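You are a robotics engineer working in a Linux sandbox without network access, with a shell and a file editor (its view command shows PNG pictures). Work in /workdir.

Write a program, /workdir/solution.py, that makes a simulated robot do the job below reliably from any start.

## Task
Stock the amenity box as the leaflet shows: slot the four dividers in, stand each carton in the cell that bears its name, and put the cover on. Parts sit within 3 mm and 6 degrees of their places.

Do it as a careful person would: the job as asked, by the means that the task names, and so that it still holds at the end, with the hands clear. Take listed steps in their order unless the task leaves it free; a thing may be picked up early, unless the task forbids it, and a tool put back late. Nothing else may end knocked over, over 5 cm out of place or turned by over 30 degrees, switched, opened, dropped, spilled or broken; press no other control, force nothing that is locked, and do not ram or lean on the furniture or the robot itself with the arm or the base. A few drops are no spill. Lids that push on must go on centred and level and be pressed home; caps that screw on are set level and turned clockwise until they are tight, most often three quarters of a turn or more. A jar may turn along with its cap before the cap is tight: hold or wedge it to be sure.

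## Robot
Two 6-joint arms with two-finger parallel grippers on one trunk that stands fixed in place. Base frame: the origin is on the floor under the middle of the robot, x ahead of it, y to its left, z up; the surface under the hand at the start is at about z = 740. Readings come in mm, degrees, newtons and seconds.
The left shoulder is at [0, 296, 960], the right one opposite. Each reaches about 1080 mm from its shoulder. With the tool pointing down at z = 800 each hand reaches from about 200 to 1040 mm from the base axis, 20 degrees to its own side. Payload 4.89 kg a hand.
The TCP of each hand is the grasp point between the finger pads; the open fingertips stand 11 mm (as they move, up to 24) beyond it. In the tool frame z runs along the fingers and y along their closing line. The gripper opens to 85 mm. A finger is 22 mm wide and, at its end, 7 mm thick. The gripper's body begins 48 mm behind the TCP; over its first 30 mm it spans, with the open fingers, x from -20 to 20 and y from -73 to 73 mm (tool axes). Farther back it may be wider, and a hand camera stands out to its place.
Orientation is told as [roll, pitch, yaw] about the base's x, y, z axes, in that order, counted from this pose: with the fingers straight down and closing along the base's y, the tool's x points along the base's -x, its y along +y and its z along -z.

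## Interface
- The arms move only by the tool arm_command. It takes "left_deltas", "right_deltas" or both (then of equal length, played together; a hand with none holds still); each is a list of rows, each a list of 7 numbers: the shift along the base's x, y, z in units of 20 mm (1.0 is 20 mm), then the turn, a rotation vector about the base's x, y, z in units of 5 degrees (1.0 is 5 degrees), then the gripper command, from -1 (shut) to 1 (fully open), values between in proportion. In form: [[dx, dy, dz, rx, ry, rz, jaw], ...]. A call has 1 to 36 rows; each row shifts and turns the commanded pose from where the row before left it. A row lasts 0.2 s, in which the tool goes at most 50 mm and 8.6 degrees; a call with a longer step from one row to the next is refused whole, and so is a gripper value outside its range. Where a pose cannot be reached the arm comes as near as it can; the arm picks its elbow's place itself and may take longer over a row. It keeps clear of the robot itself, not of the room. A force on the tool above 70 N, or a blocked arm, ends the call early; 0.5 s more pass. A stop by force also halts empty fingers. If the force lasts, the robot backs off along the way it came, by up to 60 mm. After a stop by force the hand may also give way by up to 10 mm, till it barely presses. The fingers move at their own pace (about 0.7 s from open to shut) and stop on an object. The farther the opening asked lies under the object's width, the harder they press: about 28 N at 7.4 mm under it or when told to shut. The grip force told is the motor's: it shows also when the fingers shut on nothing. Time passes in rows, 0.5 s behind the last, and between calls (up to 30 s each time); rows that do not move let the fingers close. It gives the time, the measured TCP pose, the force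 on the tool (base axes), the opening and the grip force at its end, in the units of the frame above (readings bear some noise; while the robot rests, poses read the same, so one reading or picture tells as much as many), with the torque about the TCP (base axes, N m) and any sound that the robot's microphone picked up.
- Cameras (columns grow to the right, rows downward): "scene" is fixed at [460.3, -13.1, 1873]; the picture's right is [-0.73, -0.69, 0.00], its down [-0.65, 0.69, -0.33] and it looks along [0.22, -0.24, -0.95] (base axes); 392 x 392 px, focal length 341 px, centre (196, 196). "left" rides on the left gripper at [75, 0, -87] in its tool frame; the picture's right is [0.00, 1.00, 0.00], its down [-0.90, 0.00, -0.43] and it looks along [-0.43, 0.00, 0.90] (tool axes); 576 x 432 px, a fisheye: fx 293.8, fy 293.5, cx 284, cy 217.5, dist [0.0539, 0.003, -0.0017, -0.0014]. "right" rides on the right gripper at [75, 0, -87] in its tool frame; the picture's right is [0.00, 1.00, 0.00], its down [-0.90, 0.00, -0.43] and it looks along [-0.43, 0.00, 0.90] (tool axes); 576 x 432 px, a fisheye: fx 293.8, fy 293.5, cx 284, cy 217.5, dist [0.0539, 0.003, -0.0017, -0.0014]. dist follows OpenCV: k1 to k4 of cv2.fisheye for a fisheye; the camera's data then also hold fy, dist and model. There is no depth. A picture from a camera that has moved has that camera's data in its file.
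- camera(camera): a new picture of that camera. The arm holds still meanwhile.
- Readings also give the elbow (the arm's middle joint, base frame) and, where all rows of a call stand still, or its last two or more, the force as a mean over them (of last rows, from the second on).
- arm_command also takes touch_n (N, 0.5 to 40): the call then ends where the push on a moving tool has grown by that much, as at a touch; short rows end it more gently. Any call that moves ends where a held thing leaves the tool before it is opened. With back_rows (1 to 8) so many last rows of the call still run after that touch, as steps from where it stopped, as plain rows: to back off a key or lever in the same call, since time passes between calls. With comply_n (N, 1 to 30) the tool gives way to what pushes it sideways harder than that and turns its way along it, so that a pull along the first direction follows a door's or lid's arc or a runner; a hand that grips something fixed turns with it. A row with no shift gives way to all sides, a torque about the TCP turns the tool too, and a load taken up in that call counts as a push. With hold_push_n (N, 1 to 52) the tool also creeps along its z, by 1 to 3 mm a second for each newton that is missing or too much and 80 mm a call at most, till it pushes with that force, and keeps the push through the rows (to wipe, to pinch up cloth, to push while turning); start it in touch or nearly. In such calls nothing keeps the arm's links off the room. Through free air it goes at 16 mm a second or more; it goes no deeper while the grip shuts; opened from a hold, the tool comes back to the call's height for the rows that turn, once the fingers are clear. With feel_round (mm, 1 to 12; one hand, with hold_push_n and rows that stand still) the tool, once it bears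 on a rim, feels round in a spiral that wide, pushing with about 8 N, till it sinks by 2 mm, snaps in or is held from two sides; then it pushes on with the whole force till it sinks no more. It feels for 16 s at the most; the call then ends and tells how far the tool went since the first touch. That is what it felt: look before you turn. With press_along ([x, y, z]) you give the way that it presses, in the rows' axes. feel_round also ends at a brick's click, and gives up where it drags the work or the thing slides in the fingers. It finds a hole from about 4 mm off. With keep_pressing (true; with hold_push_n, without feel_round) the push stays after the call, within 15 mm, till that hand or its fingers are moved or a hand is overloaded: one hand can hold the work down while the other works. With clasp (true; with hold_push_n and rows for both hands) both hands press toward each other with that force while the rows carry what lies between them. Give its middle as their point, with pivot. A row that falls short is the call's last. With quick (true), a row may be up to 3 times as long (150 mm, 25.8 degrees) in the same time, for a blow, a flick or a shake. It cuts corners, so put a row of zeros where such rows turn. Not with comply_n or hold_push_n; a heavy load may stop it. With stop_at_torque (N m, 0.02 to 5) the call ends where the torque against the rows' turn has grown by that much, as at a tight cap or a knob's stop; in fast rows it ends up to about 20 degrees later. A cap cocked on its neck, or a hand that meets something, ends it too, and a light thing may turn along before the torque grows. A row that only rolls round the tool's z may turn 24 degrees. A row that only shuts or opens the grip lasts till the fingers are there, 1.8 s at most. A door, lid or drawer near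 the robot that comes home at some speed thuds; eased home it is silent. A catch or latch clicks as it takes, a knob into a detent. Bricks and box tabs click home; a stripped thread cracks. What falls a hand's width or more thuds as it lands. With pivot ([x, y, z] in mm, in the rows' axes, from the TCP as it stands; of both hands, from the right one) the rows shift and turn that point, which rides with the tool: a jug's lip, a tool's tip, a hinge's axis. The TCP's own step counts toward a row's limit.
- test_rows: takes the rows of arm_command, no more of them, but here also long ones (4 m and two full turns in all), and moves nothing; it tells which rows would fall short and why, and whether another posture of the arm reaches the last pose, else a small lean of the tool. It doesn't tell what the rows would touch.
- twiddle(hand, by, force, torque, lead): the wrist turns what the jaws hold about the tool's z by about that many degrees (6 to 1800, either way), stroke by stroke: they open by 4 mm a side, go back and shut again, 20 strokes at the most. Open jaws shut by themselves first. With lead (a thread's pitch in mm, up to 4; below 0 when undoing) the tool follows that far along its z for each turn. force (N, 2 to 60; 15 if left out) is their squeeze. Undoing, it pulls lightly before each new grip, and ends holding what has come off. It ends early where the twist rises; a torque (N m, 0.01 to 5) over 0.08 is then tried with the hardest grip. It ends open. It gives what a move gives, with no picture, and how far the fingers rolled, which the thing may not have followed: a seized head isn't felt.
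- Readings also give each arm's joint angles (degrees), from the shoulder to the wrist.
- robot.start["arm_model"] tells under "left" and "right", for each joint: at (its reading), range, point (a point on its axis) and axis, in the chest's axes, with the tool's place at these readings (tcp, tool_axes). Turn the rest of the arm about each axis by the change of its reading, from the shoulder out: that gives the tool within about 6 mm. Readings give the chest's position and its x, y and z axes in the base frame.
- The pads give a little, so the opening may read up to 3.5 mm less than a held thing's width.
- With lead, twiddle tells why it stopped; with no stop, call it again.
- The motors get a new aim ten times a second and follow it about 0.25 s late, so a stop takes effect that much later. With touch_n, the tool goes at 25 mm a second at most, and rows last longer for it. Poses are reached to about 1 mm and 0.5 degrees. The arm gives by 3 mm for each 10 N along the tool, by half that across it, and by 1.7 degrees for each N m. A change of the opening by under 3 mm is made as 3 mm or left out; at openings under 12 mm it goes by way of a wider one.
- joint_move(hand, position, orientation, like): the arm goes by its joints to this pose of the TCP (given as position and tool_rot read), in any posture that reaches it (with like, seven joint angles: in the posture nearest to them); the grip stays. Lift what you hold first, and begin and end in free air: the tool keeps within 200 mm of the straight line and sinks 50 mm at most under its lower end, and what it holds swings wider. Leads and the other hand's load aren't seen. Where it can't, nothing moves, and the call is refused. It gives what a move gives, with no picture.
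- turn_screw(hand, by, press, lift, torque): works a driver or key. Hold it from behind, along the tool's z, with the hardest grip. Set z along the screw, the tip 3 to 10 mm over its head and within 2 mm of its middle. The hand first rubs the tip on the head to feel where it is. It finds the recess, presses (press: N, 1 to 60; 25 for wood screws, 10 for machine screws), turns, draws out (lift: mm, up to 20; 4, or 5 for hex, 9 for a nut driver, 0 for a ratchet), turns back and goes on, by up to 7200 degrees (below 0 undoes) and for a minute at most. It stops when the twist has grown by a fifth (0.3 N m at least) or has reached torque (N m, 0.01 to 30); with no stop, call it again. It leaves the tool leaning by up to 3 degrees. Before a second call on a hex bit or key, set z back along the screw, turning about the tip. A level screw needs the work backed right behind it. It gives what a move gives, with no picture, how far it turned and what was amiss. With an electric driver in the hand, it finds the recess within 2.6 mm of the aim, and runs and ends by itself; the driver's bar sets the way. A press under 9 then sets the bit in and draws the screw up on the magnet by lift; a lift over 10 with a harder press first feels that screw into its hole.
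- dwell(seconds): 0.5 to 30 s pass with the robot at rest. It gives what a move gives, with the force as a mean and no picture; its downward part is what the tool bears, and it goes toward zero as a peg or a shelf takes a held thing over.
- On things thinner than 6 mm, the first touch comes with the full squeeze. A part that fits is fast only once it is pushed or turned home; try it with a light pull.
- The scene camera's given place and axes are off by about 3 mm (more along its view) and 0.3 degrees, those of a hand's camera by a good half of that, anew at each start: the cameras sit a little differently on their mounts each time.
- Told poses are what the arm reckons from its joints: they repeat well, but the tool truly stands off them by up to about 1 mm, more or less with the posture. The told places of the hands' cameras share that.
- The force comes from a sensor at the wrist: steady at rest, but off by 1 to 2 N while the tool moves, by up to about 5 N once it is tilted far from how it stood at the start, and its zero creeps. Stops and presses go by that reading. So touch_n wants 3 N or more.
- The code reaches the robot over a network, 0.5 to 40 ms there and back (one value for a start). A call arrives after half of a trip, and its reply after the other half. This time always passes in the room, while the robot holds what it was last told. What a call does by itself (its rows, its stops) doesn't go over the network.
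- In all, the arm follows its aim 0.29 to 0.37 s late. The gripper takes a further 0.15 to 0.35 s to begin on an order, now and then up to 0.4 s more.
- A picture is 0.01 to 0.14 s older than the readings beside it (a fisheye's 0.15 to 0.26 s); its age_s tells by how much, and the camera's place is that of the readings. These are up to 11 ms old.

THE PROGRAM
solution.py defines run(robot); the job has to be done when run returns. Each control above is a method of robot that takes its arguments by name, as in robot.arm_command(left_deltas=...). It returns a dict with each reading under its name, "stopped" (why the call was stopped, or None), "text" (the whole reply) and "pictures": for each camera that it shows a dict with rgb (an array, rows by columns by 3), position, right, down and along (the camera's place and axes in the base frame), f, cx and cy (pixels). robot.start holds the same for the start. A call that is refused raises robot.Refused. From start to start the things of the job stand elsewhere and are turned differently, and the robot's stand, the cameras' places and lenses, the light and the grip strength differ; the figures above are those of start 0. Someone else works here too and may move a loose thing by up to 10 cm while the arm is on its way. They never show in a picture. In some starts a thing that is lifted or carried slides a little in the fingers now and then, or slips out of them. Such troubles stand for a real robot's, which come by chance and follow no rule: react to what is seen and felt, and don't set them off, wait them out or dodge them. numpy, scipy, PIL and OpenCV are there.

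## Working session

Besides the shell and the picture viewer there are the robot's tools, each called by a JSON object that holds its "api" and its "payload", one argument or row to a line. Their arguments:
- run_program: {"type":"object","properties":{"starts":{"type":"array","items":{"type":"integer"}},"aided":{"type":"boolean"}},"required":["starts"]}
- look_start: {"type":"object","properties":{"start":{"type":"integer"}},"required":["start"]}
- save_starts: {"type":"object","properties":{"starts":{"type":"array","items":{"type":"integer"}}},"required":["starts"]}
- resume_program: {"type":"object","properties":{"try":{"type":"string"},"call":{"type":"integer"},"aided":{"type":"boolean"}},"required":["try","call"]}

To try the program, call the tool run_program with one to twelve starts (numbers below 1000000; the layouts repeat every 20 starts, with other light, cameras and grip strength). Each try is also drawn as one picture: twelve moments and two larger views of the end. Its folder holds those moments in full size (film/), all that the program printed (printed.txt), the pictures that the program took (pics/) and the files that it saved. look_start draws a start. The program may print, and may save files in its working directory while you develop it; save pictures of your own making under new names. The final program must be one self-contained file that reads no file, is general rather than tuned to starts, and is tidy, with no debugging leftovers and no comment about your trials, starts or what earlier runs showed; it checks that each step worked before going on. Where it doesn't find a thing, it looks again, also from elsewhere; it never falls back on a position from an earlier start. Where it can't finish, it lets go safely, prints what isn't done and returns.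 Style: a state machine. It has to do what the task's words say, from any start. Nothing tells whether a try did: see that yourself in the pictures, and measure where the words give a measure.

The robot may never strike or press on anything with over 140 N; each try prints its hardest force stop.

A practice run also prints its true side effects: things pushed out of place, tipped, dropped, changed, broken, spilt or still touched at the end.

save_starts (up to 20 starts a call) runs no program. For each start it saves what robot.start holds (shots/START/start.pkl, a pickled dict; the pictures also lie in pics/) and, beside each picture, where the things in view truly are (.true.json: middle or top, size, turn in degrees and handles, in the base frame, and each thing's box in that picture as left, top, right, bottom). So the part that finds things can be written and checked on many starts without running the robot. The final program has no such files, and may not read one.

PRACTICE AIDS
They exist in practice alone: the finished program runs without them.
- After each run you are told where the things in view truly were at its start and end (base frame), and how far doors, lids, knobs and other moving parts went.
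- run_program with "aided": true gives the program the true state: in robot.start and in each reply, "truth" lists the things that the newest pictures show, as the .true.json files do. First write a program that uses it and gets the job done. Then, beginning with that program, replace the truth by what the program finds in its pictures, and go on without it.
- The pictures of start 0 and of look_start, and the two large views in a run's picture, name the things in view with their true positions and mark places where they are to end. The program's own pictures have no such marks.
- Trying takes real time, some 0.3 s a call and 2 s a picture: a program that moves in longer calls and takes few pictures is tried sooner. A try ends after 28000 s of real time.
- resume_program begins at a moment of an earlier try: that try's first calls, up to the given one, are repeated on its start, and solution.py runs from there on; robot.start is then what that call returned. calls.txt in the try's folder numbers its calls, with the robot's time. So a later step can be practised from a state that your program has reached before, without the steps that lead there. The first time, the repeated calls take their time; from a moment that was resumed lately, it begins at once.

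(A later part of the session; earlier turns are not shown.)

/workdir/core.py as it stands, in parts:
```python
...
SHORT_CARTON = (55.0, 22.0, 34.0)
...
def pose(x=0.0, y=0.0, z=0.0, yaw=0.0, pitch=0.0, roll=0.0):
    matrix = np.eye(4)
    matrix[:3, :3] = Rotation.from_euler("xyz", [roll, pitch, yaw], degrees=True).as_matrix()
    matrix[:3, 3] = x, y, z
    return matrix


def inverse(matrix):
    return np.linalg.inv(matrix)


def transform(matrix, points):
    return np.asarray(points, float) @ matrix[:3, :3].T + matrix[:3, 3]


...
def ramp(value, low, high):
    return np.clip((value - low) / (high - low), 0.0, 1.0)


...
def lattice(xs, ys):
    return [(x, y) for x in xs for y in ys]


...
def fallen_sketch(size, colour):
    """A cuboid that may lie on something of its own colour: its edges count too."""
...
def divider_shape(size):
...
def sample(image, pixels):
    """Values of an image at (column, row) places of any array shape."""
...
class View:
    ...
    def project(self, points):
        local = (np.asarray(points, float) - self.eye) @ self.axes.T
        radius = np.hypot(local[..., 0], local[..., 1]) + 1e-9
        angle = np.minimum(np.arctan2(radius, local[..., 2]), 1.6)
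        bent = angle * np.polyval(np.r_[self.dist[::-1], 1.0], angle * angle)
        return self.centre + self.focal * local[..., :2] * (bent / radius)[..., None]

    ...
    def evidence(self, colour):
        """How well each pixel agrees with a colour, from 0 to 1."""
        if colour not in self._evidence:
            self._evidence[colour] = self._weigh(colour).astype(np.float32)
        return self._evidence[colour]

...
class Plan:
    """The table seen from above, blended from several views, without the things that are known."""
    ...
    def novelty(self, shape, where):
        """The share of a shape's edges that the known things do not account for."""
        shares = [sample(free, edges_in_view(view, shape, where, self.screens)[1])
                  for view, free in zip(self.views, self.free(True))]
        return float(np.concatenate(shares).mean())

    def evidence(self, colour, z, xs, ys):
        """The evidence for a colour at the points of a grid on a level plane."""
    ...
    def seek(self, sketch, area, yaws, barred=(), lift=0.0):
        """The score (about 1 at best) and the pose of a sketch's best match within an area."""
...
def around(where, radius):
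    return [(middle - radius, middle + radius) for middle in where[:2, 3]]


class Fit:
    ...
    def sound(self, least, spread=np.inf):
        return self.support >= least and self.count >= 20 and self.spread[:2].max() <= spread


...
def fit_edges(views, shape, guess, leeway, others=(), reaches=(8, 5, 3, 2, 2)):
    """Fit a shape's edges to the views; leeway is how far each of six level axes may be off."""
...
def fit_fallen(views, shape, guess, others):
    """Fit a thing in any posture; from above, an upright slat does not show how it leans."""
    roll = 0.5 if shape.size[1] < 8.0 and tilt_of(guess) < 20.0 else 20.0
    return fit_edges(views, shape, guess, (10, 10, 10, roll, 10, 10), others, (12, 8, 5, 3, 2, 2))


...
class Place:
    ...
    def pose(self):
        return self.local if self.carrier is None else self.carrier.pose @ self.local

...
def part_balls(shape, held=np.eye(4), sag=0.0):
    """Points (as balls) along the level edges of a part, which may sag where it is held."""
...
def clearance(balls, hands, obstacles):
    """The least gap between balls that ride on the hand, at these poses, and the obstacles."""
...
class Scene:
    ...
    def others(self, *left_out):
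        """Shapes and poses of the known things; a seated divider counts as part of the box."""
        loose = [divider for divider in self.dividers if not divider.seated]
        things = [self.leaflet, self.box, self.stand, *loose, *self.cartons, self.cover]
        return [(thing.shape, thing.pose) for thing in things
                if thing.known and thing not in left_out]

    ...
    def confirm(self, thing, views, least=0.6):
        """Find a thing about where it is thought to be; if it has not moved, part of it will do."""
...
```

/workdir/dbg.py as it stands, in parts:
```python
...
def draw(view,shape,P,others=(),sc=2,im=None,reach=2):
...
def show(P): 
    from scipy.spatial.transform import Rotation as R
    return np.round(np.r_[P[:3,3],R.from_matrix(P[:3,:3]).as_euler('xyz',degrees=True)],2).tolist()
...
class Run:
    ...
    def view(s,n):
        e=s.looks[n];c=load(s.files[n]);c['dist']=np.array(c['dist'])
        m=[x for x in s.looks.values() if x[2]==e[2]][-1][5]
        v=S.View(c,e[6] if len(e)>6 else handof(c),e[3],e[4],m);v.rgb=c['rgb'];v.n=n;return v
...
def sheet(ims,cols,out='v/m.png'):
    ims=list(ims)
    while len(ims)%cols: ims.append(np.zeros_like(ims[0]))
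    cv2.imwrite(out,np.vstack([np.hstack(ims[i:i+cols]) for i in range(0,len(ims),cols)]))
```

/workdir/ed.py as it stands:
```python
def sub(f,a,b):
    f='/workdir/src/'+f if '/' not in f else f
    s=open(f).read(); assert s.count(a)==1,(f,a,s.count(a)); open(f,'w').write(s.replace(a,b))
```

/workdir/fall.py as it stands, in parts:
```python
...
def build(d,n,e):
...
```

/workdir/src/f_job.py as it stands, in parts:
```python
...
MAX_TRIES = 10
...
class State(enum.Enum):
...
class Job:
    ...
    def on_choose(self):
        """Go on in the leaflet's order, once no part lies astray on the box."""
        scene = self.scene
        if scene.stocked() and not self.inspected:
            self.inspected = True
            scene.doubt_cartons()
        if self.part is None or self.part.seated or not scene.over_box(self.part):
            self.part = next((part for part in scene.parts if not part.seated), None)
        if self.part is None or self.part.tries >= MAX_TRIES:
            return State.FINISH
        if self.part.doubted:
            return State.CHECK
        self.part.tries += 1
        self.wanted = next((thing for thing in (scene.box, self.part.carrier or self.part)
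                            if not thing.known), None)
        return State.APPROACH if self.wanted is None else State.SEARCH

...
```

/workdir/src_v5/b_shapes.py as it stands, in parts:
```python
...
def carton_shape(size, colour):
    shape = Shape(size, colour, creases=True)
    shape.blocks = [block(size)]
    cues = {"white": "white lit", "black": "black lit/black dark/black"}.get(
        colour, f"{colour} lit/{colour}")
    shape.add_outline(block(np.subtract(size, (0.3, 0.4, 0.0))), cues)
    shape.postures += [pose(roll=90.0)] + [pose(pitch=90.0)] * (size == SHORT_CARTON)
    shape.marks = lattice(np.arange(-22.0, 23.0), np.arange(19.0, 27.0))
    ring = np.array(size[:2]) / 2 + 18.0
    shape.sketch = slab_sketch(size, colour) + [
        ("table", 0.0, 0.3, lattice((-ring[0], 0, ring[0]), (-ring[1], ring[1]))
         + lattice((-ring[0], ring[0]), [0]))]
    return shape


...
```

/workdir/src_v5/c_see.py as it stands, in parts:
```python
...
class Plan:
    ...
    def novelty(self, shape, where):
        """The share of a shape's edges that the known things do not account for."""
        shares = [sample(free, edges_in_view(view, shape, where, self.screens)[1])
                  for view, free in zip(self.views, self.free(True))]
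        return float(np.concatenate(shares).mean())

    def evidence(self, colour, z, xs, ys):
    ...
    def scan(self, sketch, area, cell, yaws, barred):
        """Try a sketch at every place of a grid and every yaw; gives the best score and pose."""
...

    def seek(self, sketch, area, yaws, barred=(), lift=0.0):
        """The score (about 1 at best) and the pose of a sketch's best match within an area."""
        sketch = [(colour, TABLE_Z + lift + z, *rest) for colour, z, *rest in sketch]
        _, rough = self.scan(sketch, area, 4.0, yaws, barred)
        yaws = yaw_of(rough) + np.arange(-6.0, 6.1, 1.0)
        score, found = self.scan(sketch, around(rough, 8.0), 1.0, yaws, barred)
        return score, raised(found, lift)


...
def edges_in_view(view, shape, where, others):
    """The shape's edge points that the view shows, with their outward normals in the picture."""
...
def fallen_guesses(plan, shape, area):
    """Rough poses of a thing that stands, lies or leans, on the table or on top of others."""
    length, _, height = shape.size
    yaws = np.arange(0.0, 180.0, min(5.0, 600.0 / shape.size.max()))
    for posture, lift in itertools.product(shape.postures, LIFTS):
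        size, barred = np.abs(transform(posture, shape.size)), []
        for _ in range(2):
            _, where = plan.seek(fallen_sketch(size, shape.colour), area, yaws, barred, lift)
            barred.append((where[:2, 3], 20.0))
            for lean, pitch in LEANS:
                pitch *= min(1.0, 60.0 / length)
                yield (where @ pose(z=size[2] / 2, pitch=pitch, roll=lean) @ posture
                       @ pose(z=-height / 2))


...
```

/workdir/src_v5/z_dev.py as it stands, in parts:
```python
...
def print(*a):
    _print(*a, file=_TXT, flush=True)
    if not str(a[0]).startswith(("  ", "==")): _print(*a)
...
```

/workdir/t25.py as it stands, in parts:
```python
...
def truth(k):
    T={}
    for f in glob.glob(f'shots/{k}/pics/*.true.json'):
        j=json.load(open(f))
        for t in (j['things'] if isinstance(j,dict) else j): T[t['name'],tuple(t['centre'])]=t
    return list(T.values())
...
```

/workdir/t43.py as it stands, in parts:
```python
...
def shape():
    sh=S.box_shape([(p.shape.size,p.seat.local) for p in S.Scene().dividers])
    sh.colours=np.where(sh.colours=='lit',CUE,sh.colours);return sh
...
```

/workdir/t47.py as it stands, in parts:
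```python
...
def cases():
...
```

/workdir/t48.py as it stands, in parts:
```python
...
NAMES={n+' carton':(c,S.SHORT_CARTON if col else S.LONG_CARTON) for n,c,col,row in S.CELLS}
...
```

View /workdir/v/m.png

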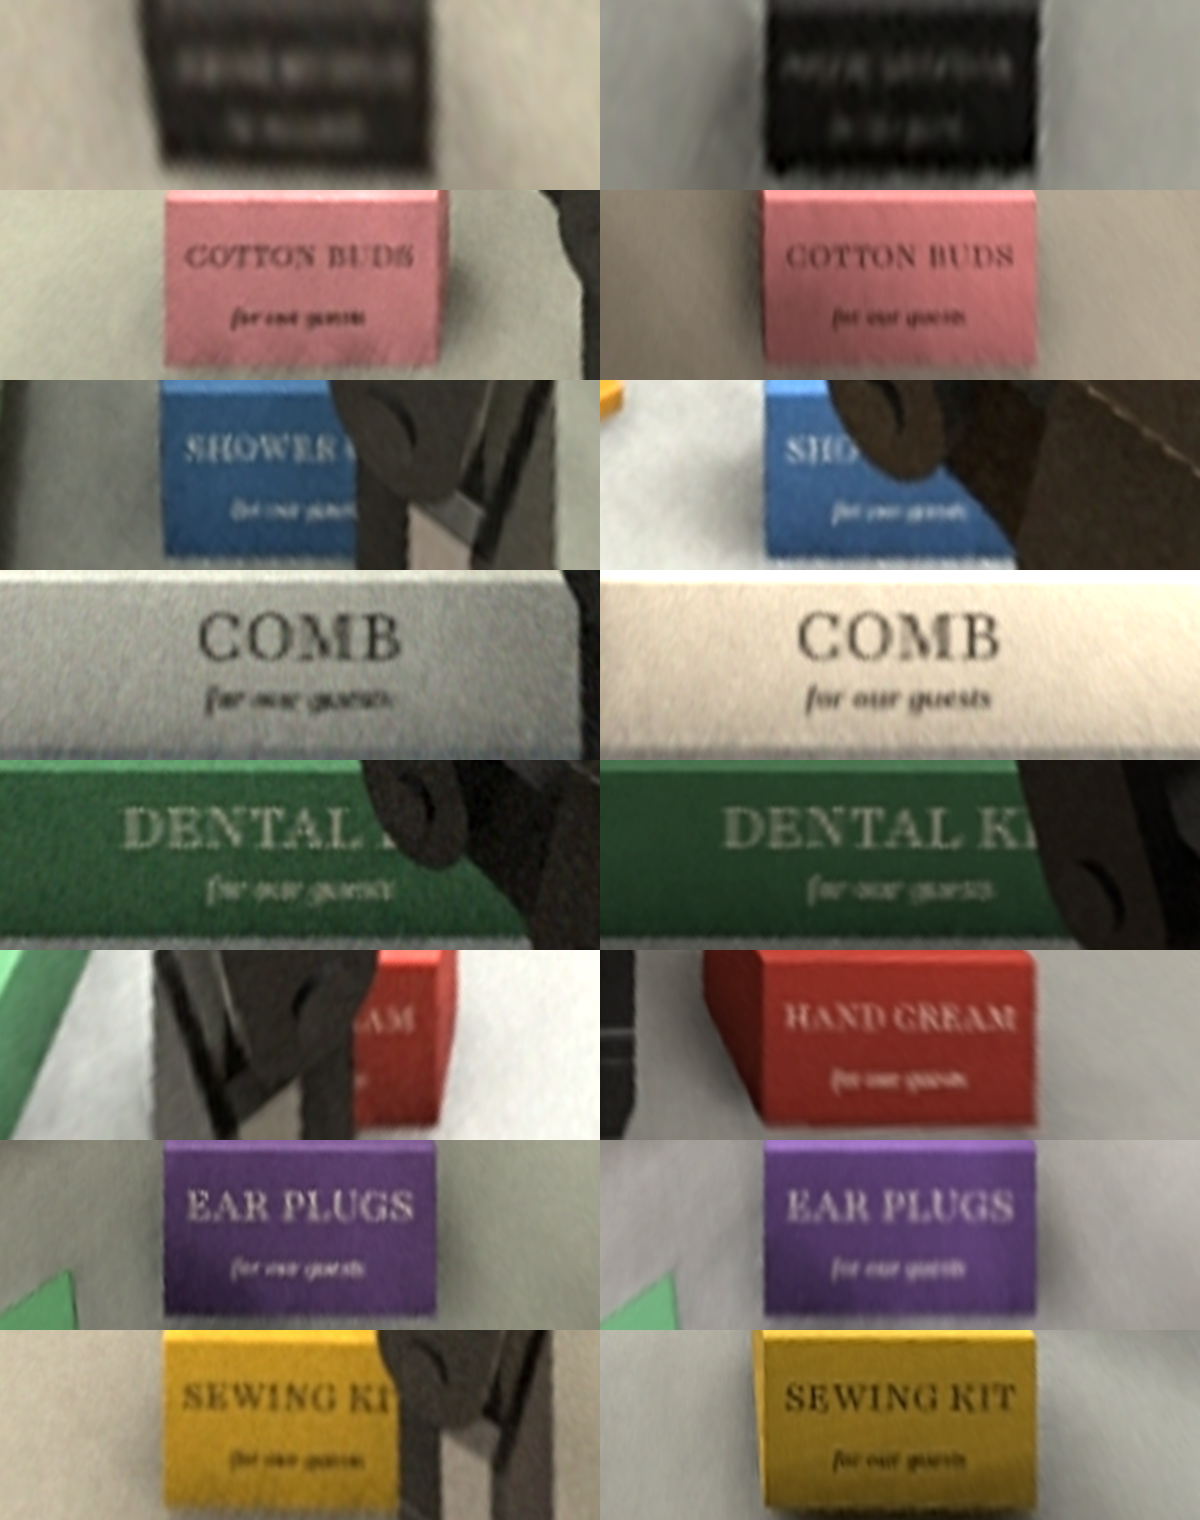

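```bash
cd /workdir && python - <<'E'
from ed import sub
sub('b_shapes.py','''    shape.marks = lattice(np.arange(-22.0, 23.0), np.arange(19.0, 27.0))
''','''    if size == SHORT_CARTON:    # the name stands over a smaller line: it is wider, or else taller
        shape.marks = lattice(np.r_[-23:-15, 16:24], np.arange(20.0, 26.0))
    else:
        shape.marks = lattice(np.arange(-19.0, 20.0, 0.5), np.arange(18.5, 22.0))
''')
E
sh build.sh dev; cat > t49.py <<'E'
from dbg import *
from t47 import cases
from t48 import NAMES
from multiprocessing import Pool
import sys
def shades(view,shape,cand):
    sight=S.transform(S.inverse(cand),view.eye);face=np.sign(sight[1])*shape.size[1]/2
    px=view.project(S.transform(cand,[(x,face,z) for x,z in shape.marks]))
    w=S.sample(view.free,px).min()*S.ramp(abs(sight[1]/np.linalg.norm(sight)),.2,.5)
    L=np.log(S.sample(view.image,px)+4)
    return L.std(0).sum(),w
def up(d):
    R=Run(d);out=[]
    for n in sorted(R.truth):
        if n not in R.looks or n<4: continue
        e=R.looks[n];eye=S.transform(e[6],S.CAMERA_PLACE);v=None
        for t in R.truth[n]:
            if t['name'] not in NAMES or t['tilt']>2 or abs(t['centre'][2]-757)>1: continue
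            P=S.pose(*t['centre'][:2],740,t['yaw']);s=S.transform(S.inverse(P),eye)
            if abs(s[1])/np.linalg.norm(s)<0.35 or np.linalg.norm(s)>320: continue
            v=v or R.view(n);c,size=NAMES[t['name']];sh=S.carton_shape(size,c)
            f=S.fit_edges([v],sh,P,(3,3,.7,.15,.15,3))
            if not f.sound(0.75,1): continue
            P=f.pose;a,w=shades(v,sh,P);b,w2=shades(v,sh,P@S.pose(z=34,roll=180))
            if min(w,w2)>0.3: out.append((t['name'],a,b))
    return out
if __name__=='__main__':
    for d,name,vs,P,close,after in cases():
        if 'carton' not in name: continue
        R=Run(d);c,size=NAMES[name];sh=S.carton_shape(size,c);O=P@S.pose(z=34,roll=180)
        print(d[5:],name,after,' '.join('%.2f/%.2f(%.1f)'%(shades(v,sh,O)[0],*shades(v,sh,P)) for v in map(R.view,vs)))
    A=sum(Pool(2).map(up,sorted(glob.glob('runs/034*'))),[])
    for k in NAMES:
        x=np.array([(a,b) for n,a,b in A if n==k])
        if len(x): print(k,len(x),'right',(x[:,0]>x[:,1]).sum(),'median',np.round(np.median(x,0),2))
E
python t49.py
```

```text
030_start50 dental kit carton 180 0.49/0.11(1.0) 0.43/0.19(1.0) 0.45/0.26(1.0) 0.45/0.13(1.0)
035_start65 cotton buds carton 180 0.18/0.04(1.0) 0.20/0.05(1.0) 0.18/0.03(1.0) 0.18/0.01(1.0)
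035_start65 hand cream carton 180 0.32/0.09(1.0) 0.30/0.09(1.0) 0.34/0.03(1.0) 0.29/0.03(1.0)
035_start66 dental kit carton 179 0.41/0.20(1.0) 1.61/1.39(0.0) 0.47/0.30(0.2) 0.41/0.18(1.0)
035_start66 dental kit carton 179 0.43/0.21(1.0) 1.50/1.06(0.0) 0.58/0.60(0.0) 0.44/0.14(1.0)
035_start67 hand cream carton 180 0.34/0.06(1.0) 0.35/0.08(1.0) 0.32/0.08(1.0) 0.30/0.04(1.0)
035_start69 hand cream carton 180 0.33/0.05(1.0) 0.33/0.07(1.0) 0.37/0.07(1.0) 0.31/0.04(1.0)
035_start71 comb carton 180 0.34/0.09(1.0) 0.32/0.15(1.0) 0.30/0.07(1.0) 0.35/0.07(1.0)
035_start72 comb carton 180 0.34/0.09(1.0) 0.21/0.11(1.0) 0.21/0.10(1.0) 0.34/0.06(1.0)
035_start73 comb carton 180 0.43/0.07(1.0) 0.38/0.10(1.0) 0.40/0.12(1.0) 0.44/0.10(1.0)
shoe sponge carton 4 right 4 median [0.58 0.17]
cotton buds carton 1 right 0 median [0.55 0.64]
shower cap carton 2 right 2 median [0.35 0.19]
comb carton 13 right 13 median [0.45 0.16]
dental kit carton 42 right 42 median [0.5  0.22]
hand cream carton 18 right 18 median [0.39 0.15]
ear plugs carton 36 right 31 median [0.36 0.18]
sewing kit carton 21 right 20 median [0.32 0.11]
```

```bash
cd /workdir; cat fall.py | head -50; cat > t50.py <<'E'
from dbg import *
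from fall import *
R=Run('035_start66')
sh=S.divider_shape(S.SHORT_DIVIDER)
P=S.pose(775,24,770,12)
def crop(v,P,r=90,sc=3.3):
    im=draw(v,sh,P,(),sc); c=v.project(S.transform(P,(0,0,11)))*sc;r=int(r*sc)
    im=cv2.copyMakeBorder(im,r,r,r,r,0); x,y=c.astype(int); return im[y:y+2*r,x:x+2*r]
V=[R.view(n) for n in (22,23,24,25)]
f=S.fit_fallen(V,sh,P,());print(show(f.pose),f.support,f.count)
sheet([crop(v,f.pose) for v in V],2)
E
python t50.py
```

```text
# offline replay of the searches in logged runs
from dbg import *
import sys,time
def cases(prefixes):
    for d in sorted(sum([glob.glob('runs/'+a+'*') for a in prefixes],[])):
        R=Run(d);seen=set()
        for e in R.log:
            if e[0]!='scene' or e[4] is None: continue
            n=e[1]
            if n+3 not in R.looks or any(R.looks[k][3]<80 for k in range(n,n+4)): continue
            if (e[4],) in seen and not os.environ.get("ALL"): continue
            seen.add((e[4],))
            yield d,n,e
def build(d,n,e):
    R=Run(d);Z=S.Scene();things=(Z.leaflet,Z.box,Z.stand,*Z.parts)
    for t,(P,c,seated,home) in zip(things,e[3]):
        if P is not None: t.put(P,{'box':Z.box,'stand':Z.stand}.get(c))
        if t in Z.parts:
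            t.seated=seated and c=='box'
            if home is not None and t not in Z.dividers: t.home.put(home)
    Z.box.shape=S.box_shape([(x.shape.size,x.seat.local) for x in Z.dividers if x.seated])
    part=Z.parts[e[4]];V=[R.view(k) for k in range(n,n+4)]
    key=' '.join(part.name.split()[-2:])
    T={tuple(t['centre']):t for k in range(n,n+4) for t in R.truth.get(k,[]) if key in t['name']}
    oth=[S.transform(o.pose,(0,0,o.shape.size[2]/2)) for o in Z.parts if o is not part and o.known and key in o.name]
    T=[t for t in T.values() if all(np.linalg.norm(o-t['centre'])>7 for o in oth)]
    t=min(T,key=lambda t:np.hypot(*(part.pose[:2,3]-t['centre'][:2]))) if T else None
    return R,Z,part,V,t
def tpose(part,t,sign=1):
    h=part.shape.size[2]
    return S.pose(*t['centre'],t['yaw'],0,sign*t['tilt'])@S.pose(z=-h/2)
def ARMS(d):
    k=int(d.split('start')[1]);k=k if os.path.isdir(f'shots/{k}') else k%20
    class Rb: start=pickle.load(open(f'shots/{k}/start.pkl','rb'))
    return [S.Arm(Rb,'left'),S.Arm(Rb,'right')]
def one(c):
    R,Z,part,V,t=build(*c);t0=time.time();S.DEBUG=[None]
    ok=Z.find(part,V,S.around(part.pose,150.),0.75)
    mid=S.transform(part.pose,(0,0,part.shape.size[2]/2))
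    err=np.linalg.norm(mid-t['centre']) if t else -1
    ex=''
    if ok and not part.seated:
        arms=ARMS(c[0]);t1=time.time();g=S.plan_grasp(arms,part,Z.others(part))
        ex=f'{g and (g.face,g.way.arm.side,*g.way[1:])}'
        if g is None: n=S.plan_nudge(arms,part,Z.others(part));ex+=f' nudge {n and n[2][:2,3].round(0)}'
        ex+=f' {t1-t0:.0f}+{time.time()-t1:.0f}s'
    return f"{c[0][5:]} v{c[1]} {part.name[:12]:12} true {t and (t['centre'],t['yaw'],t['tilt'])} -> {'none' if not ok else 'err %.1f tilt %.0f'%(err,S.tilt_of(part.pose))} {ex}".replace('.0,',',').replace('.0]',']')
if __name__=='__main__':
    from multiprocessing import Pool
    for r in Pool(2).imap(one,list(cases(sys.argv[1:]))): print(r,flush=True)
[767.43, 21.5, 768.76, -0.03, -0.34, 11.71] 0.883289124668435 333
```

View /workdir/v/m.png

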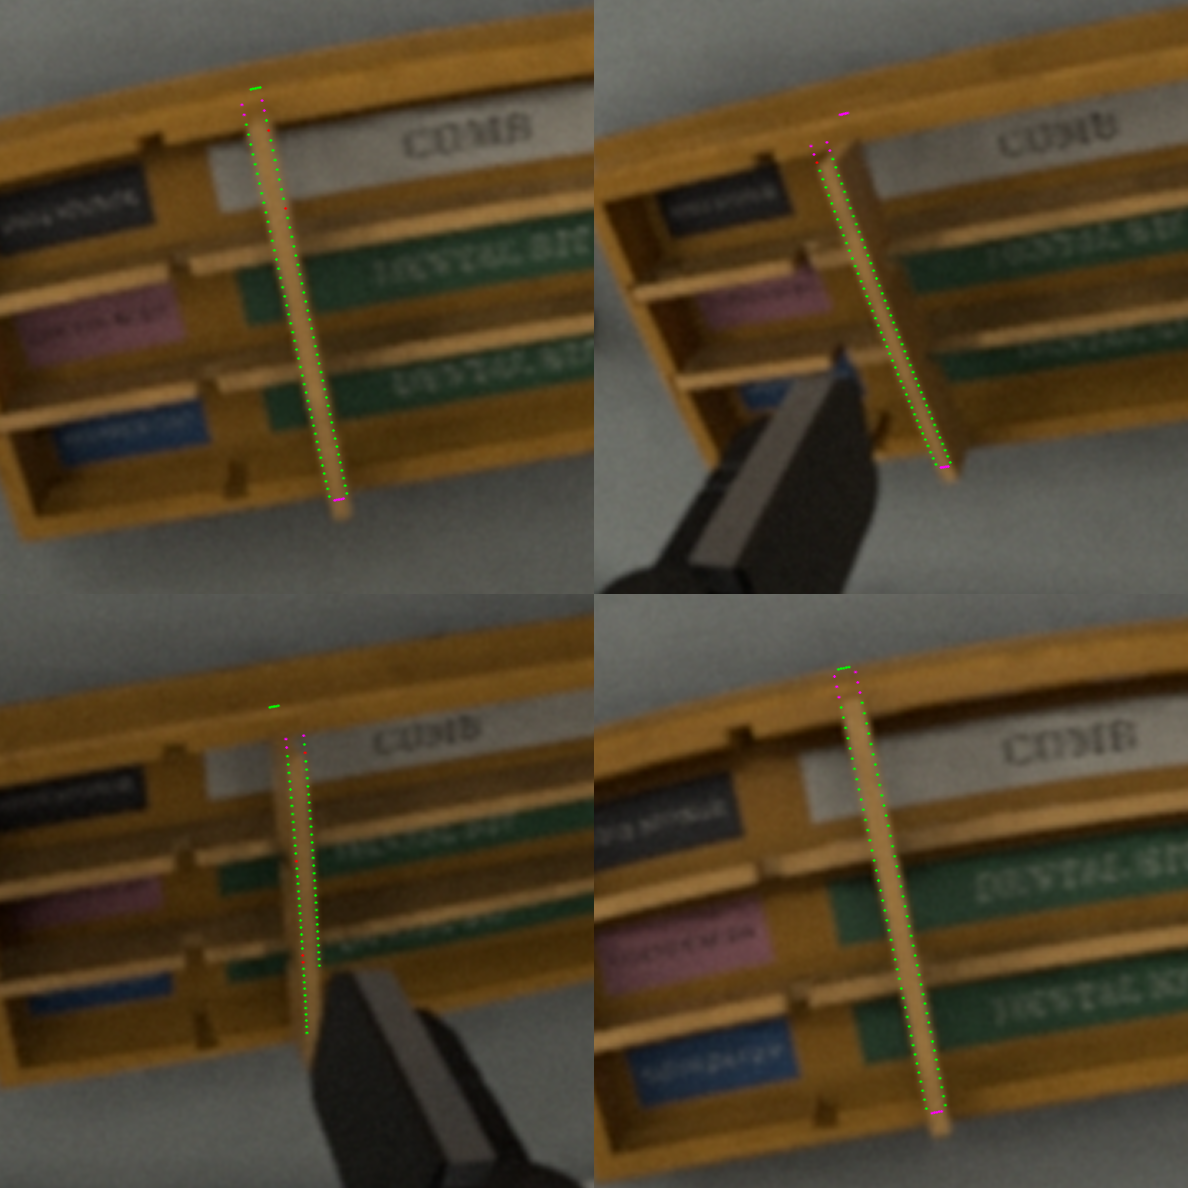

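```bash
cd /workdir && cat > t51.py <<'E'
from fall import *
for c in cases(['035_start66']):
    if c[1]!=22: continue
    R,Z,part,V,t=build(*c);Z.confirm(Z.box,V)
    shape=part.shape;others=Z.others(part)
    plan=S.Plan(V,[(o,a) for o,a in others if o.colour==shape.colour])
    area=S.around(part.pose,150.)
    sk=S.fallen_sketch(shape.size,'wood')
    barred=[]
    for i in range(6):
        sc,w=plan.seek(sk,area,np.arange(0,180,5.),barred,28.);barred.append((w[:2,3],20.))
        f=S.fit_fallen(V,shape,w,others);print(round(sc,2),show(w),round(f.support,2),f.count,round(plan.novelty(shape,f.pose),2), round(S.clearance(S.part_balls(shape),[f.pose],others),1))
    print(plan.seek(sk,S.around(S.pose(775,24,0),5),np.arange(5,20,5.),(),28.))
    xs=np.arange(620.,900);ys=np.arange(-120.,200)
    sheet([cv2.resize(plan.evidence(k,790.,xs,ys)*255,None,fx=1.8,fy=1.8) for k in ('wood','edge')],2)
E
python t51.py
```

```text
1.58 [798.21, 116.36, 768.0, 0.0, 0.0, 102.0] 0.0 0 0.22 7.9
1.61 [793.21, 142.36, 768.0, 0.0, 0.0, 101.0] 0.41 104 0.09 -4.0
1.64 [806.21, 84.36, 768.0, 0.0, 0.0, 106.0] 0.46 130 0.2 -3.3
1.83 [773.21, 22.36, 768.0, 0.0, 0.0, 11.0] 0.99 347 0.52 -1.0
1.42 [811.21, 64.36, 768.0, 0.0, 0.0, 106.0] 0.0 0 0.32 0.9
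1.52 [761.21, 130.36, 768.0, 0.0, 0.0, 102.0] 0.0 0 0.34 4.8
(1.8313547372817993, array([[ 9.81627183e-01, -1.90808995e-01,  0.00000000e+00,
         7.73000000e+02],
       [ 1.90808995e-01,  9.81627183e-01,  0.00000000e+00,
         2.20000000e+01],
       [ 0.00000000e+00,  0.00000000e+00,  1.00000000e+00,
         7.68000000e+02],
       [ 0.00000000e+00,  0.00000000e+00,  0.00000000e+00,
         1.00000000e+00]]))[ WARN:0@2.326] global loadsave.cpp:1063 imwrite_ Unsupported depth image for selected encoder is fallbacked to CV_8U.
```

View /workdir/v/m.png

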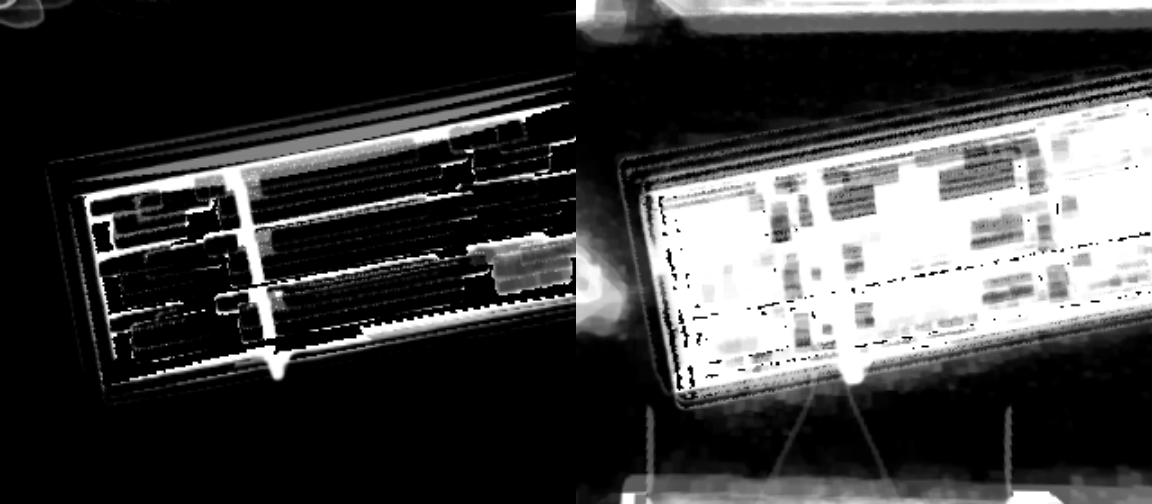

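```bash
cd /workdir && python - <<'E'
from ed import sub
sub('c_see.py','''    def seek(self, sketch, area, yaws, barred=(), lift=0.0):''','''    def seek(self, sketch, area, yaws, barred=(), lift=0.0, cell=4.0):''')
sub('c_see.py','''self.scan(sketch, area, 4.0, yaws, barred)''','''self.scan(sketch, area, cell, yaws, barred)''')
sub('c_see.py','''        size, barred = np.abs(transform(posture, shape.size)), []
        for _ in range(2):
            _, where = plan.seek(fallen_sketch(size, shape.colour), area, yaws, barred, lift)
''','''        size, barred = np.abs(transform(posture, shape.size)), []
        sketch, cell = fallen_sketch(size, shape.colour), min(4.0, size[1] / 2.5)
        for _ in range(3):
            _, where = plan.seek(sketch, area, yaws, barred, lift, cell)
''')
sub('c_see.py','''        shares = [sample(free, edges_in_view(view, shape, where, self.screens)[1])
                  for view, free in zip(self.views, self.free(True))]
        return float(np.concatenate(shares).mean())
''','''        shares = np.concatenate([sample(free, edges_in_view(view, shape, where, self.screens)[1])
                                 for view, free in zip(self.views, self.free(True))])
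        return float(shares.sum()) / max(1, len(shares))
''')
sub('f_job.py','''        if self.part is None or self.part.tries >= MAX_TRIES:
            return State.FINISH
        if self.part.doubted:
            return State.CHECK
''','''        if self.part is not None and self.part.doubted:
            return State.CHECK
        if self.part is None or self.part.tries >= MAX_TRIES:
            return State.FINISH
''')
E
sh build.sh dev; python t51.py 2>/dev/null | head -0; (time python fall.py 035 030 021 > v/fall_new.txt) 2>&1 | grep real; cut -c1-170 v/fall_new.txt
```

```text
Still running in the background as job /tmp/bash_jobs.1000/3630d19c94b2 (pid 14113).
```

```bash
cd /workdir; cat /tmp/bash_jobs.1000/3630d19c94b2/rc 2>/dev/null; pgrep -f fall.py | wc -l; cut -c1-170 v/fall_new.txt
```

```text
0
0
021_start1 v6 first long d true ([683, 206, 772], 55, 90) -> err 0.9 tilt 90 (90, 'left', 0, 0, 0, 10, 7, 0, 0.0) 25+0s
021_start1 v18 second long  true ([679, 344, 772], 35, 69) -> err 0.4 tilt 69 (90, 'left', 0, 0, 0, 10, 7, 0, 0.0) 27+0s
021_start1 v49 second short true ([717, 222, 780], -27, 0) -> err 151.2 tilt 91 (-90, 'left', 42, 0, 0, 10, 7, 0, 0.0) 14+0s
021_start11 v6 first long d true ([672, 181, 748], -35, 117) -> err 3.1 tilt 104 (-90, 'left', 0, 0, 0, 10, 7, 180, 0.0) 26+0s
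021_start11 v30 second long  true ([667, 189, 742], -32, 90) -> err 1.6 tilt 88 (90, 'left', 0, 0, 0, 10, 7, 180, 0.0) 25+0s
021_start11 v42 first short  true ([649, 70, 772], 0, 90) -> err 1.5 tilt 92 (-90, 'left', -42, 0, 0, 10, 7, 0, 0.0) 14+0s
021_start11 v74 second short true ([671, 197, 742], -4, 90) -> err 0.7 tilt 92 (90, 'left', -42, 0, 0, 10, 2.5, 180, 0.0) 13+0s
021_start5 v6 first long d true ([739, 80, 770], 87, 4) -> err 1.4 tilt 4 (0, 'left', -70, 0, 0, 10, 7, 0, 180.0) 25+0s
021_start5 v17 second long  true ([727, 71, 770], 87, 4) -> err 1.7 tilt 6 (0, 'left', -70, 0, 0, 10, 7, 0, 180.0) 28+0s
021_start5 v28 first short  true ([743, 159, 772], -3, 90) -> err 1.5 tilt 89 (-90, 'left', -42, 0, 0, 10, 7, 180, 0.0) 12+0s
021_start5 v40 second short true ([779, 462, 755], 7, 90) -> err 0.5 tilt 89 (90, 'left', -42, 0, 0, 10, 7, 0, 0.0) 13+0s
021_start9 v6 first long d true ([629, 96, 772], -61, 90) -> err 1.1 tilt 89 (-90, 'left', 0, 0, 0, 10, 7, 180, 0.0) 29+0s
021_start9 v18 second long  true ([589, 356, 764], -5, 0) -> err 1.5 tilt 0 (0, 'left', -70, 0, 0, 10, 7, 180, 180.0) 26+0s
021_start9 v29 first short  true ([614, 105, 780], 0, 0) -> err 1.4 tilt 1 (0, 'left', 0, 0, 0, 10, 7, 0, 0.0) 12+0s
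021_start9 v40 second short true ([617, 38, 780], 1, 0) -> err 2.1 tilt 0 (0, 'left', 0, 0, 0, 10, 7, 0, 0.0) 11+0s
030_start43 v27 cotton buds  true ([588, 72, 764], 87, 0) -> err 1.9 tilt 0 
030_start43 v46 dental kit c true ([548, -76, 780], -91, 90) -> err 1.2 tilt 90 (90, 'left', -25, 0, 0, 10, 7, 0, 0.0) 25+0s
030_start43 v71 dental kit c true ([548, -76, 780], -91, 90) -> none 
030_start43 v119 sewing kit c true ([542, -192, 786], -91, 0) -> err 0.8 tilt 1 (0, 'left', 0, 0, 0, 10, 7, 0, 180.0) 19+0s
030_start43 v142 cover        true ([628, -36, 793], -81, 13) -> err 12.9 tilt 13 (0, 'left', 0, 0, 0, 16, 10, 0, 0.0) 27+0s
030_start43 v154 comb carton  true ([629, -49, 764], 90, 0) -> err 0.8 tilt 0 (0, 'left', 0, 0, 0, 10, 7, 0, 180.0) 4+0s
030_start43 v180 ear plugs ca true ([589, -169, 772], 90, 49) -> err 1.3 tilt 50 None nudge None 21+8s
030_start47 v26 cotton buds  true ([605, 183, 775], -99, 27) -> err 1.2 tilt 27 (0, 'left', 0, 0, 0, 10, 7, 0, 180.0) 19+0s
030_start47 v45 dental kit c true ([598, 107, 777], -101, 9) -> err 1.3 tilt 9 (0, 'left', 0, 0, 0, 10, 7, 0, 180.0) 27+0s
030_start47 v71 sewing kit c true ([549, 11, 764], 79, 0) -> err 0.8 tilt 0 
030_start47 v105 cover        true ([535, 128, 791], -86, 18) -> err 13.2 tilt 19 (0, 'left', 0, 0, 0, 16, 10, 180, 180.0) 31+0s
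030_start49 v26 cotton buds  true ([596, 74, 786], 100, 0) -> err 1.3 tilt 1 (0, 'left', 0, 0, 0, 10, 7, 180, 180.0) 20+0s
030_start49 v45 dental kit c true ([634, -12, 777], -87, 9) -> err 0.4 tilt 9 (0, 'left', 20, 0, 0, 10, 7, 180, 180.0) 27+0s
030_start49 v75 sewing kit c true ([601, -191, 767], -10, 90) -> err 0.7 tilt 90 (0, 'left', 0, -45, 0, 10, 7, 0, 180.0) 19+0s
030_start49 v142 cover        true ([583, 11, 785], -88, 13) -> err 11.7 tilt 13 (0, 'left', 0, 0, 0, 16, 10, 0, 0.0) 31+0s
030_start50 v26 cotton buds  true ([682, 171, 764], 95, 0) -> err 0.9 tilt 0 
030_start50 v45 dental kit c true ([690, 15, 780], -89, 90) -> err 1.6 tilt 89 (90, 'left', 25, 0, 0, 10, 7, 180, 0.0) 30+0s
030_start50 v77 sewing kit c true ([666, -71, 764], -84, 0) -> err 1.6 tilt 0 
030_start50 v103 cover        true ([660, 50, 792], -86, 18) -> err 12.8 tilt 18 (0, 'left', 0, 0, 0, 16, 10, 0, 0.0) 29+0s
035_start65 v10 second long  true ([811, 351, 742], 18, 90) -> err 0.8 tilt 92 (-90, 'left', -25, 0, 0, 10, 2.5, 0, 0.0) 29+0s
035_start65 v22 first short  true ([782, 338, 742], 8, 90) -> err 0.6 tilt 93 (-90, 'left', -42, 0, 0, 10, 7, 0, 0.0) 16+0s
035_start65 v48 cotton buds  true ([618, -69, 751], -86, 90) -> err 1.8 tilt 90 (90, 'left', -19, 0, 0, 10, 7, 180, 0.0) 18+0s
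035_start65 v77 comb carton  true ([762, -31, 786], -121, 0) -> err 1.3 tilt 0 (0, 'left', 0, 0, 0, 10, 7, 0, 180.0) 23+0s
035_start65 v97 hand cream c true ([479, -118, 751], -74, 90) -> err 0.6 tilt 90 (90, 'left', -19, 0, 0, 10, 7, 180, 0.0) 18+0s
035_start66 v10 second long  true ([743, 142, 767], -65, 75) -> err 3.7 tilt 88 (90, 'left', -25, 0, 0, 10, 7, 180, 0.0) 29+0s
035_start66 v22 first short  true ([775, 24, 781], 12, 0) -> err 2.2 tilt 0 (0, 'left', 0, 0, 0, 10, 7, 0, 180.0) 14+0s
035_start66 v45 cotton buds  true ([723, -175, 757], -142, 0) -> err 1.0 tilt 0 (0, 'left', 0, -8, -18, 6, 7, 0, 180.0) 3+3s
035_start66 v79 comb carton  true ([743, -259, 782], -62, 19) -> err 1.9 tilt 19 (0, 'right', 0, 0, 0, 10, 7, 180, 0.0) 30+0s
035_start66 v132 dental kit c true ([888, -250, 757], -105, 0) -> err 0.6 tilt 0 (0, 'right', 0, 0, 0, 10, 7, 0, 0.0) 3+0s
035_start66 v145 hand cream c true ([669, 51, 757], -37, 0) -> err 0.8 tilt 0 (0, 'left', 0, 0, 0, 10, 7, 180, 0.0) 3+0s
035_start66 v169 ear plugs ca true ([600, -326, 757], -78, 0) -> err 0.2 tilt 0 (0, 'left', -16, 0, 0, 10, 7, 180, 0.0) 2+0s
035_start66 v220 dental kit c true ([787, 75, 783], 118, 85) -> err 1.9 tilt 85 (-90, 'left', -25, 0, 0, 10, 7, 180, 0.0) 32+0s
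035_start67 v10 second long  true ([594, 404, 755], -7, 90) -> err 1.5 tilt 90 (-90, 'left', 25, 0, 0, 10, 7, 180, 0.0) 33+0s
035_start67 v22 first short  true ([566, 327, 751], -7, 0) -> err 1.6 tilt 0 (0, 'left', 0, 0, 0, 10, 7, 180, 180.0) 16+0s
035_start67 v36 shoe sponge  true ([542, -453, 757], 89, 0) -> err 0.8 tilt 0 (0, 'right', 0, 0, 0, 10, 7, 0, 180.0) 1+0s
035_start67 v46 cotton buds  true ([606, 187, 776], -98, 30) -> err 1.0 tilt 30 (0, 'left', 0, 0, 0, 10, 7, 0, 180.0) 22+0s
035_start67 v61 comb carton  true ([634, 93, 777], -93, 9) -> err 1.6 tilt 9 (0, 'left', 0, 0, 0, 10, 7, 0, 180.0) 29+0s
035_start67 v82 hand cream c true ([424, -195, 751], -81, 90) -> err 1.1 tilt 90 (90, 'left', -19, 0, 0, 10, 7, 180, 0.0) 20+0s
035_start68 v10 second long  true ([740, 135, 763], 26, 93) -> err 0.7 tilt 93 (90, 'left', 0, 0, 0, 10, 7, 0, 0.0) 32+0s
035_start68 v22 first short  true ([718, 14, 772], -6, 90) -> err 0.8 tilt 91 (90, 'left', -42, 0, 0, 10, 7, 180, 0.0) 15+0s
035_start68 v42 cotton buds  true ([593, -254, 757], -105, 0) -> err 0.6 tilt 0 (0, 'left', 0, 0, 0, 10, 7, 0, 0.0) 1+0s
035_start68 v57 comb carton  true ([664, -105, 794], 75, 6) -> err 0.8 tilt 6 (0, 'left', 0, 0, 0, 10, 7, 0, 0.0) 28+0s
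035_start68 v78 hand cream c true ([472, -397, 757], -81, 0) -> err 0.2 tilt 0 (0, 'left', -8, 0, 0, 10, 7, 180, 0.0) 2+0s
035_start69 v10 second long  true ([631, 43, 780], -78, 0) -> err 2.4 tilt 2 (0, 'left', -70, 0, 0, 10, 7, 180, 180.0) 33+0s
035_start69 v21 first short  true ([623, 89, 780], 1, 0) -> err 1.4 tilt 0 (0, 'left', 0, 0, 0, 10, 7, 0, 0.0) 13+0s
035_start69 v40 cotton buds  true ([626, 129, 764], 93, 0) -> err 1.1 tilt 0 
035_start69 v51 comb carton  true ([618, -198, 775], -85, 13) -> err 1.2 tilt 13 (0, 'left', 0, 0, 0, 10, 7, 180, 180.0) 27+0s
035_start69 v75 hand cream c true ([477, -405, 751], 149, 90) -> err 1.6 tilt 90 (90, 'left', -19, 0, 0, 10, 7, 180, 0.0) 22+0s
035_start70 v10 second long  true ([667, 127, 773], -73, 6) -> err 1.1 tilt 5 (0, 'left', -70, 0, 0, 10, 7, 180, 180.0) 29+0s
035_start70 v27 first short  true ([689, 109, 781], 5, 0) -> err 0.9 tilt 0 (0, 'left', 0, 0, 0, 10, 7, 0, 0.0) 15+0s
035_start70 v46 cotton buds  true ([511, -78, 797], 150, 0) -> err 0.7 tilt 0 (0, 'left', 0, 0, 0, 10, 7, 180, 180.0) 19+0s
035_start70 v60 comb carton  true ([702, 27, 786], -75, 0) -> err 0.8 tilt 1 (0, 'left', 0, 0, 0, 10, 7, 180, 180.0) 25+0s
035_start70 v81 hand cream c true ([741, -64, 764], -85, 0) -> err 0.7 tilt 0 
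035_start70 v113 cover        true ([480, 43, 771], -90, 0) -> err 11.1 tilt 0 (0, 'left', 0, 0, 0, 16, 10, 0, 0.0) 4+0s
035_start71 v15 second long  true ([657, 51, 781], -74, 0) -> err 1.7 tilt 0 (0, 'left', -70, 0, 0, 10, 7, 180, 180.0) 27+0s
035_start71 v26 first short  true ([661, 71, 772], -1, 90) -> err 1.0 tilt 89 (90, 'left', -42, 0, 0, 10, 7, 0, 0.0) 14+0s
035_start71 v54 cotton buds  true ([599, -21, 768], 89, 31) -> err 0.8 tilt 30 (0, 'left', 0, 0, 6, 6, 7, 0, 180.0) 18+1s
035_start71 v65 shower cap c true ([515, -285, 757], -65, 0) -> err 0.1 tilt 0 (0, 'left', 0, 0, 0, 10, 7, 180, 180.0) 1+0s
035_start71 v75 comb carton  true ([604, -295, 751], -100, 90) -> err 0.5 tilt 90 (90, 'left', 25, 0, 0, 10, 7, 0, 0.0) 20+0s
035_start71 v101 hand cream c true ([662, -170, 786], -95, 0) -> err 1.1 tilt 1 (0, 'left', 0, 0, 0, 10, 7, 0, 180.0) 21+0s
035_start72 v10 second long  true ([761, 40, 763], 84, 89) -> err 0.5 tilt 89 (90, 'left', 0, 0, 0, 10, 2.5, 0, 0.0) 32+0s
035_start72 v22 first short  true ([769, 146, 772], 3, 90) -> err 1.4 tilt 89 (90, 'left', -42, 0, 0, 10, 7, 0, 0.0) 14+0s
035_start72 v45 cotton buds  true ([806, 21, 764], 92, 0) -> err 0.7 tilt 0 (0, 'left', 0, 0, 0, 10, 7, 180, 180.0) 1+0s
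035_start72 v60 comb carton  true ([832, -236, 755], -117, 77) -> err 1.4 tilt 77 (90, 'right', -25, 0, 0, 10, 7, 0, 0.0) 18+0s
035_start72 v82 hand cream c true ([808, -128, 764], -91, 0) -> err 0.5 tilt 0 (0, 'left', -8, -8, 0, 10, 7, 180, 180.0) 1+0s
035_start73 v10 second long  true ([738, 251, 755], 8, 90) -> err 1.3 tilt 89 (-90, 'left', 25, 0, 0, 10, 7, 0, 0.0) 25+0s
035_start73 v22 first short  true ([725, 155, 751], -1, 0) -> err 1.7 tilt 0 (0, 'left', 0, 0, 0, 6, 7, 0, 0.0) 12+0s
035_start73 v41 cotton buds  true ([680, 33, 786], -87, 0) -> err 0.9 tilt 0 (0, 'left', 0, 0, 0, 10, 7, 180, 180.0) 17+0s
035_start73 v56 comb carton  true ([720, -303, 751], -68, 90) -> err 1.1 tilt 90 (90, 'right', -25, 0, 0, 10, 7, 180, 0.0) 23+0s
035_start73 v78 hand cream c true ([737, -170, 764], -93, 0) -> err 1.6 tilt 0 
035_start74 v10 second long  true ([653, 315, 742], -14, 90) -> err 1.0 tilt 91 (90, 'left', 0, 0, 0, 10, 7, 180, 0.0) 24+0s
035_start74 v29 first short  true ([658, 264, 746], 9, 76) -> err 1.1 tilt 78 None nudge [-2. 12.] 13+0s
035_start74 v61 cotton buds  true ([750, -183, 757], 84, 0) -> err 0.1 tilt 0 (0, 'left', -16, 0, 0, 10, 7, 180, 0.0) 1+0s
035_start74 v81 comb carton  true ([669, 77, 764], -75, 0) -> err 0.7 tilt 0 (0, 'left', 0, 0, 0, 10, 7, 180, 0.0) 1+0s
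035_start74 v102 hand cream c true ([548, -370, 757], 97, 0) -> err 0.4 tilt 0 (0, 'left', 0, -8, 0, 10, 7, 180, 0.0) 1+0s
```

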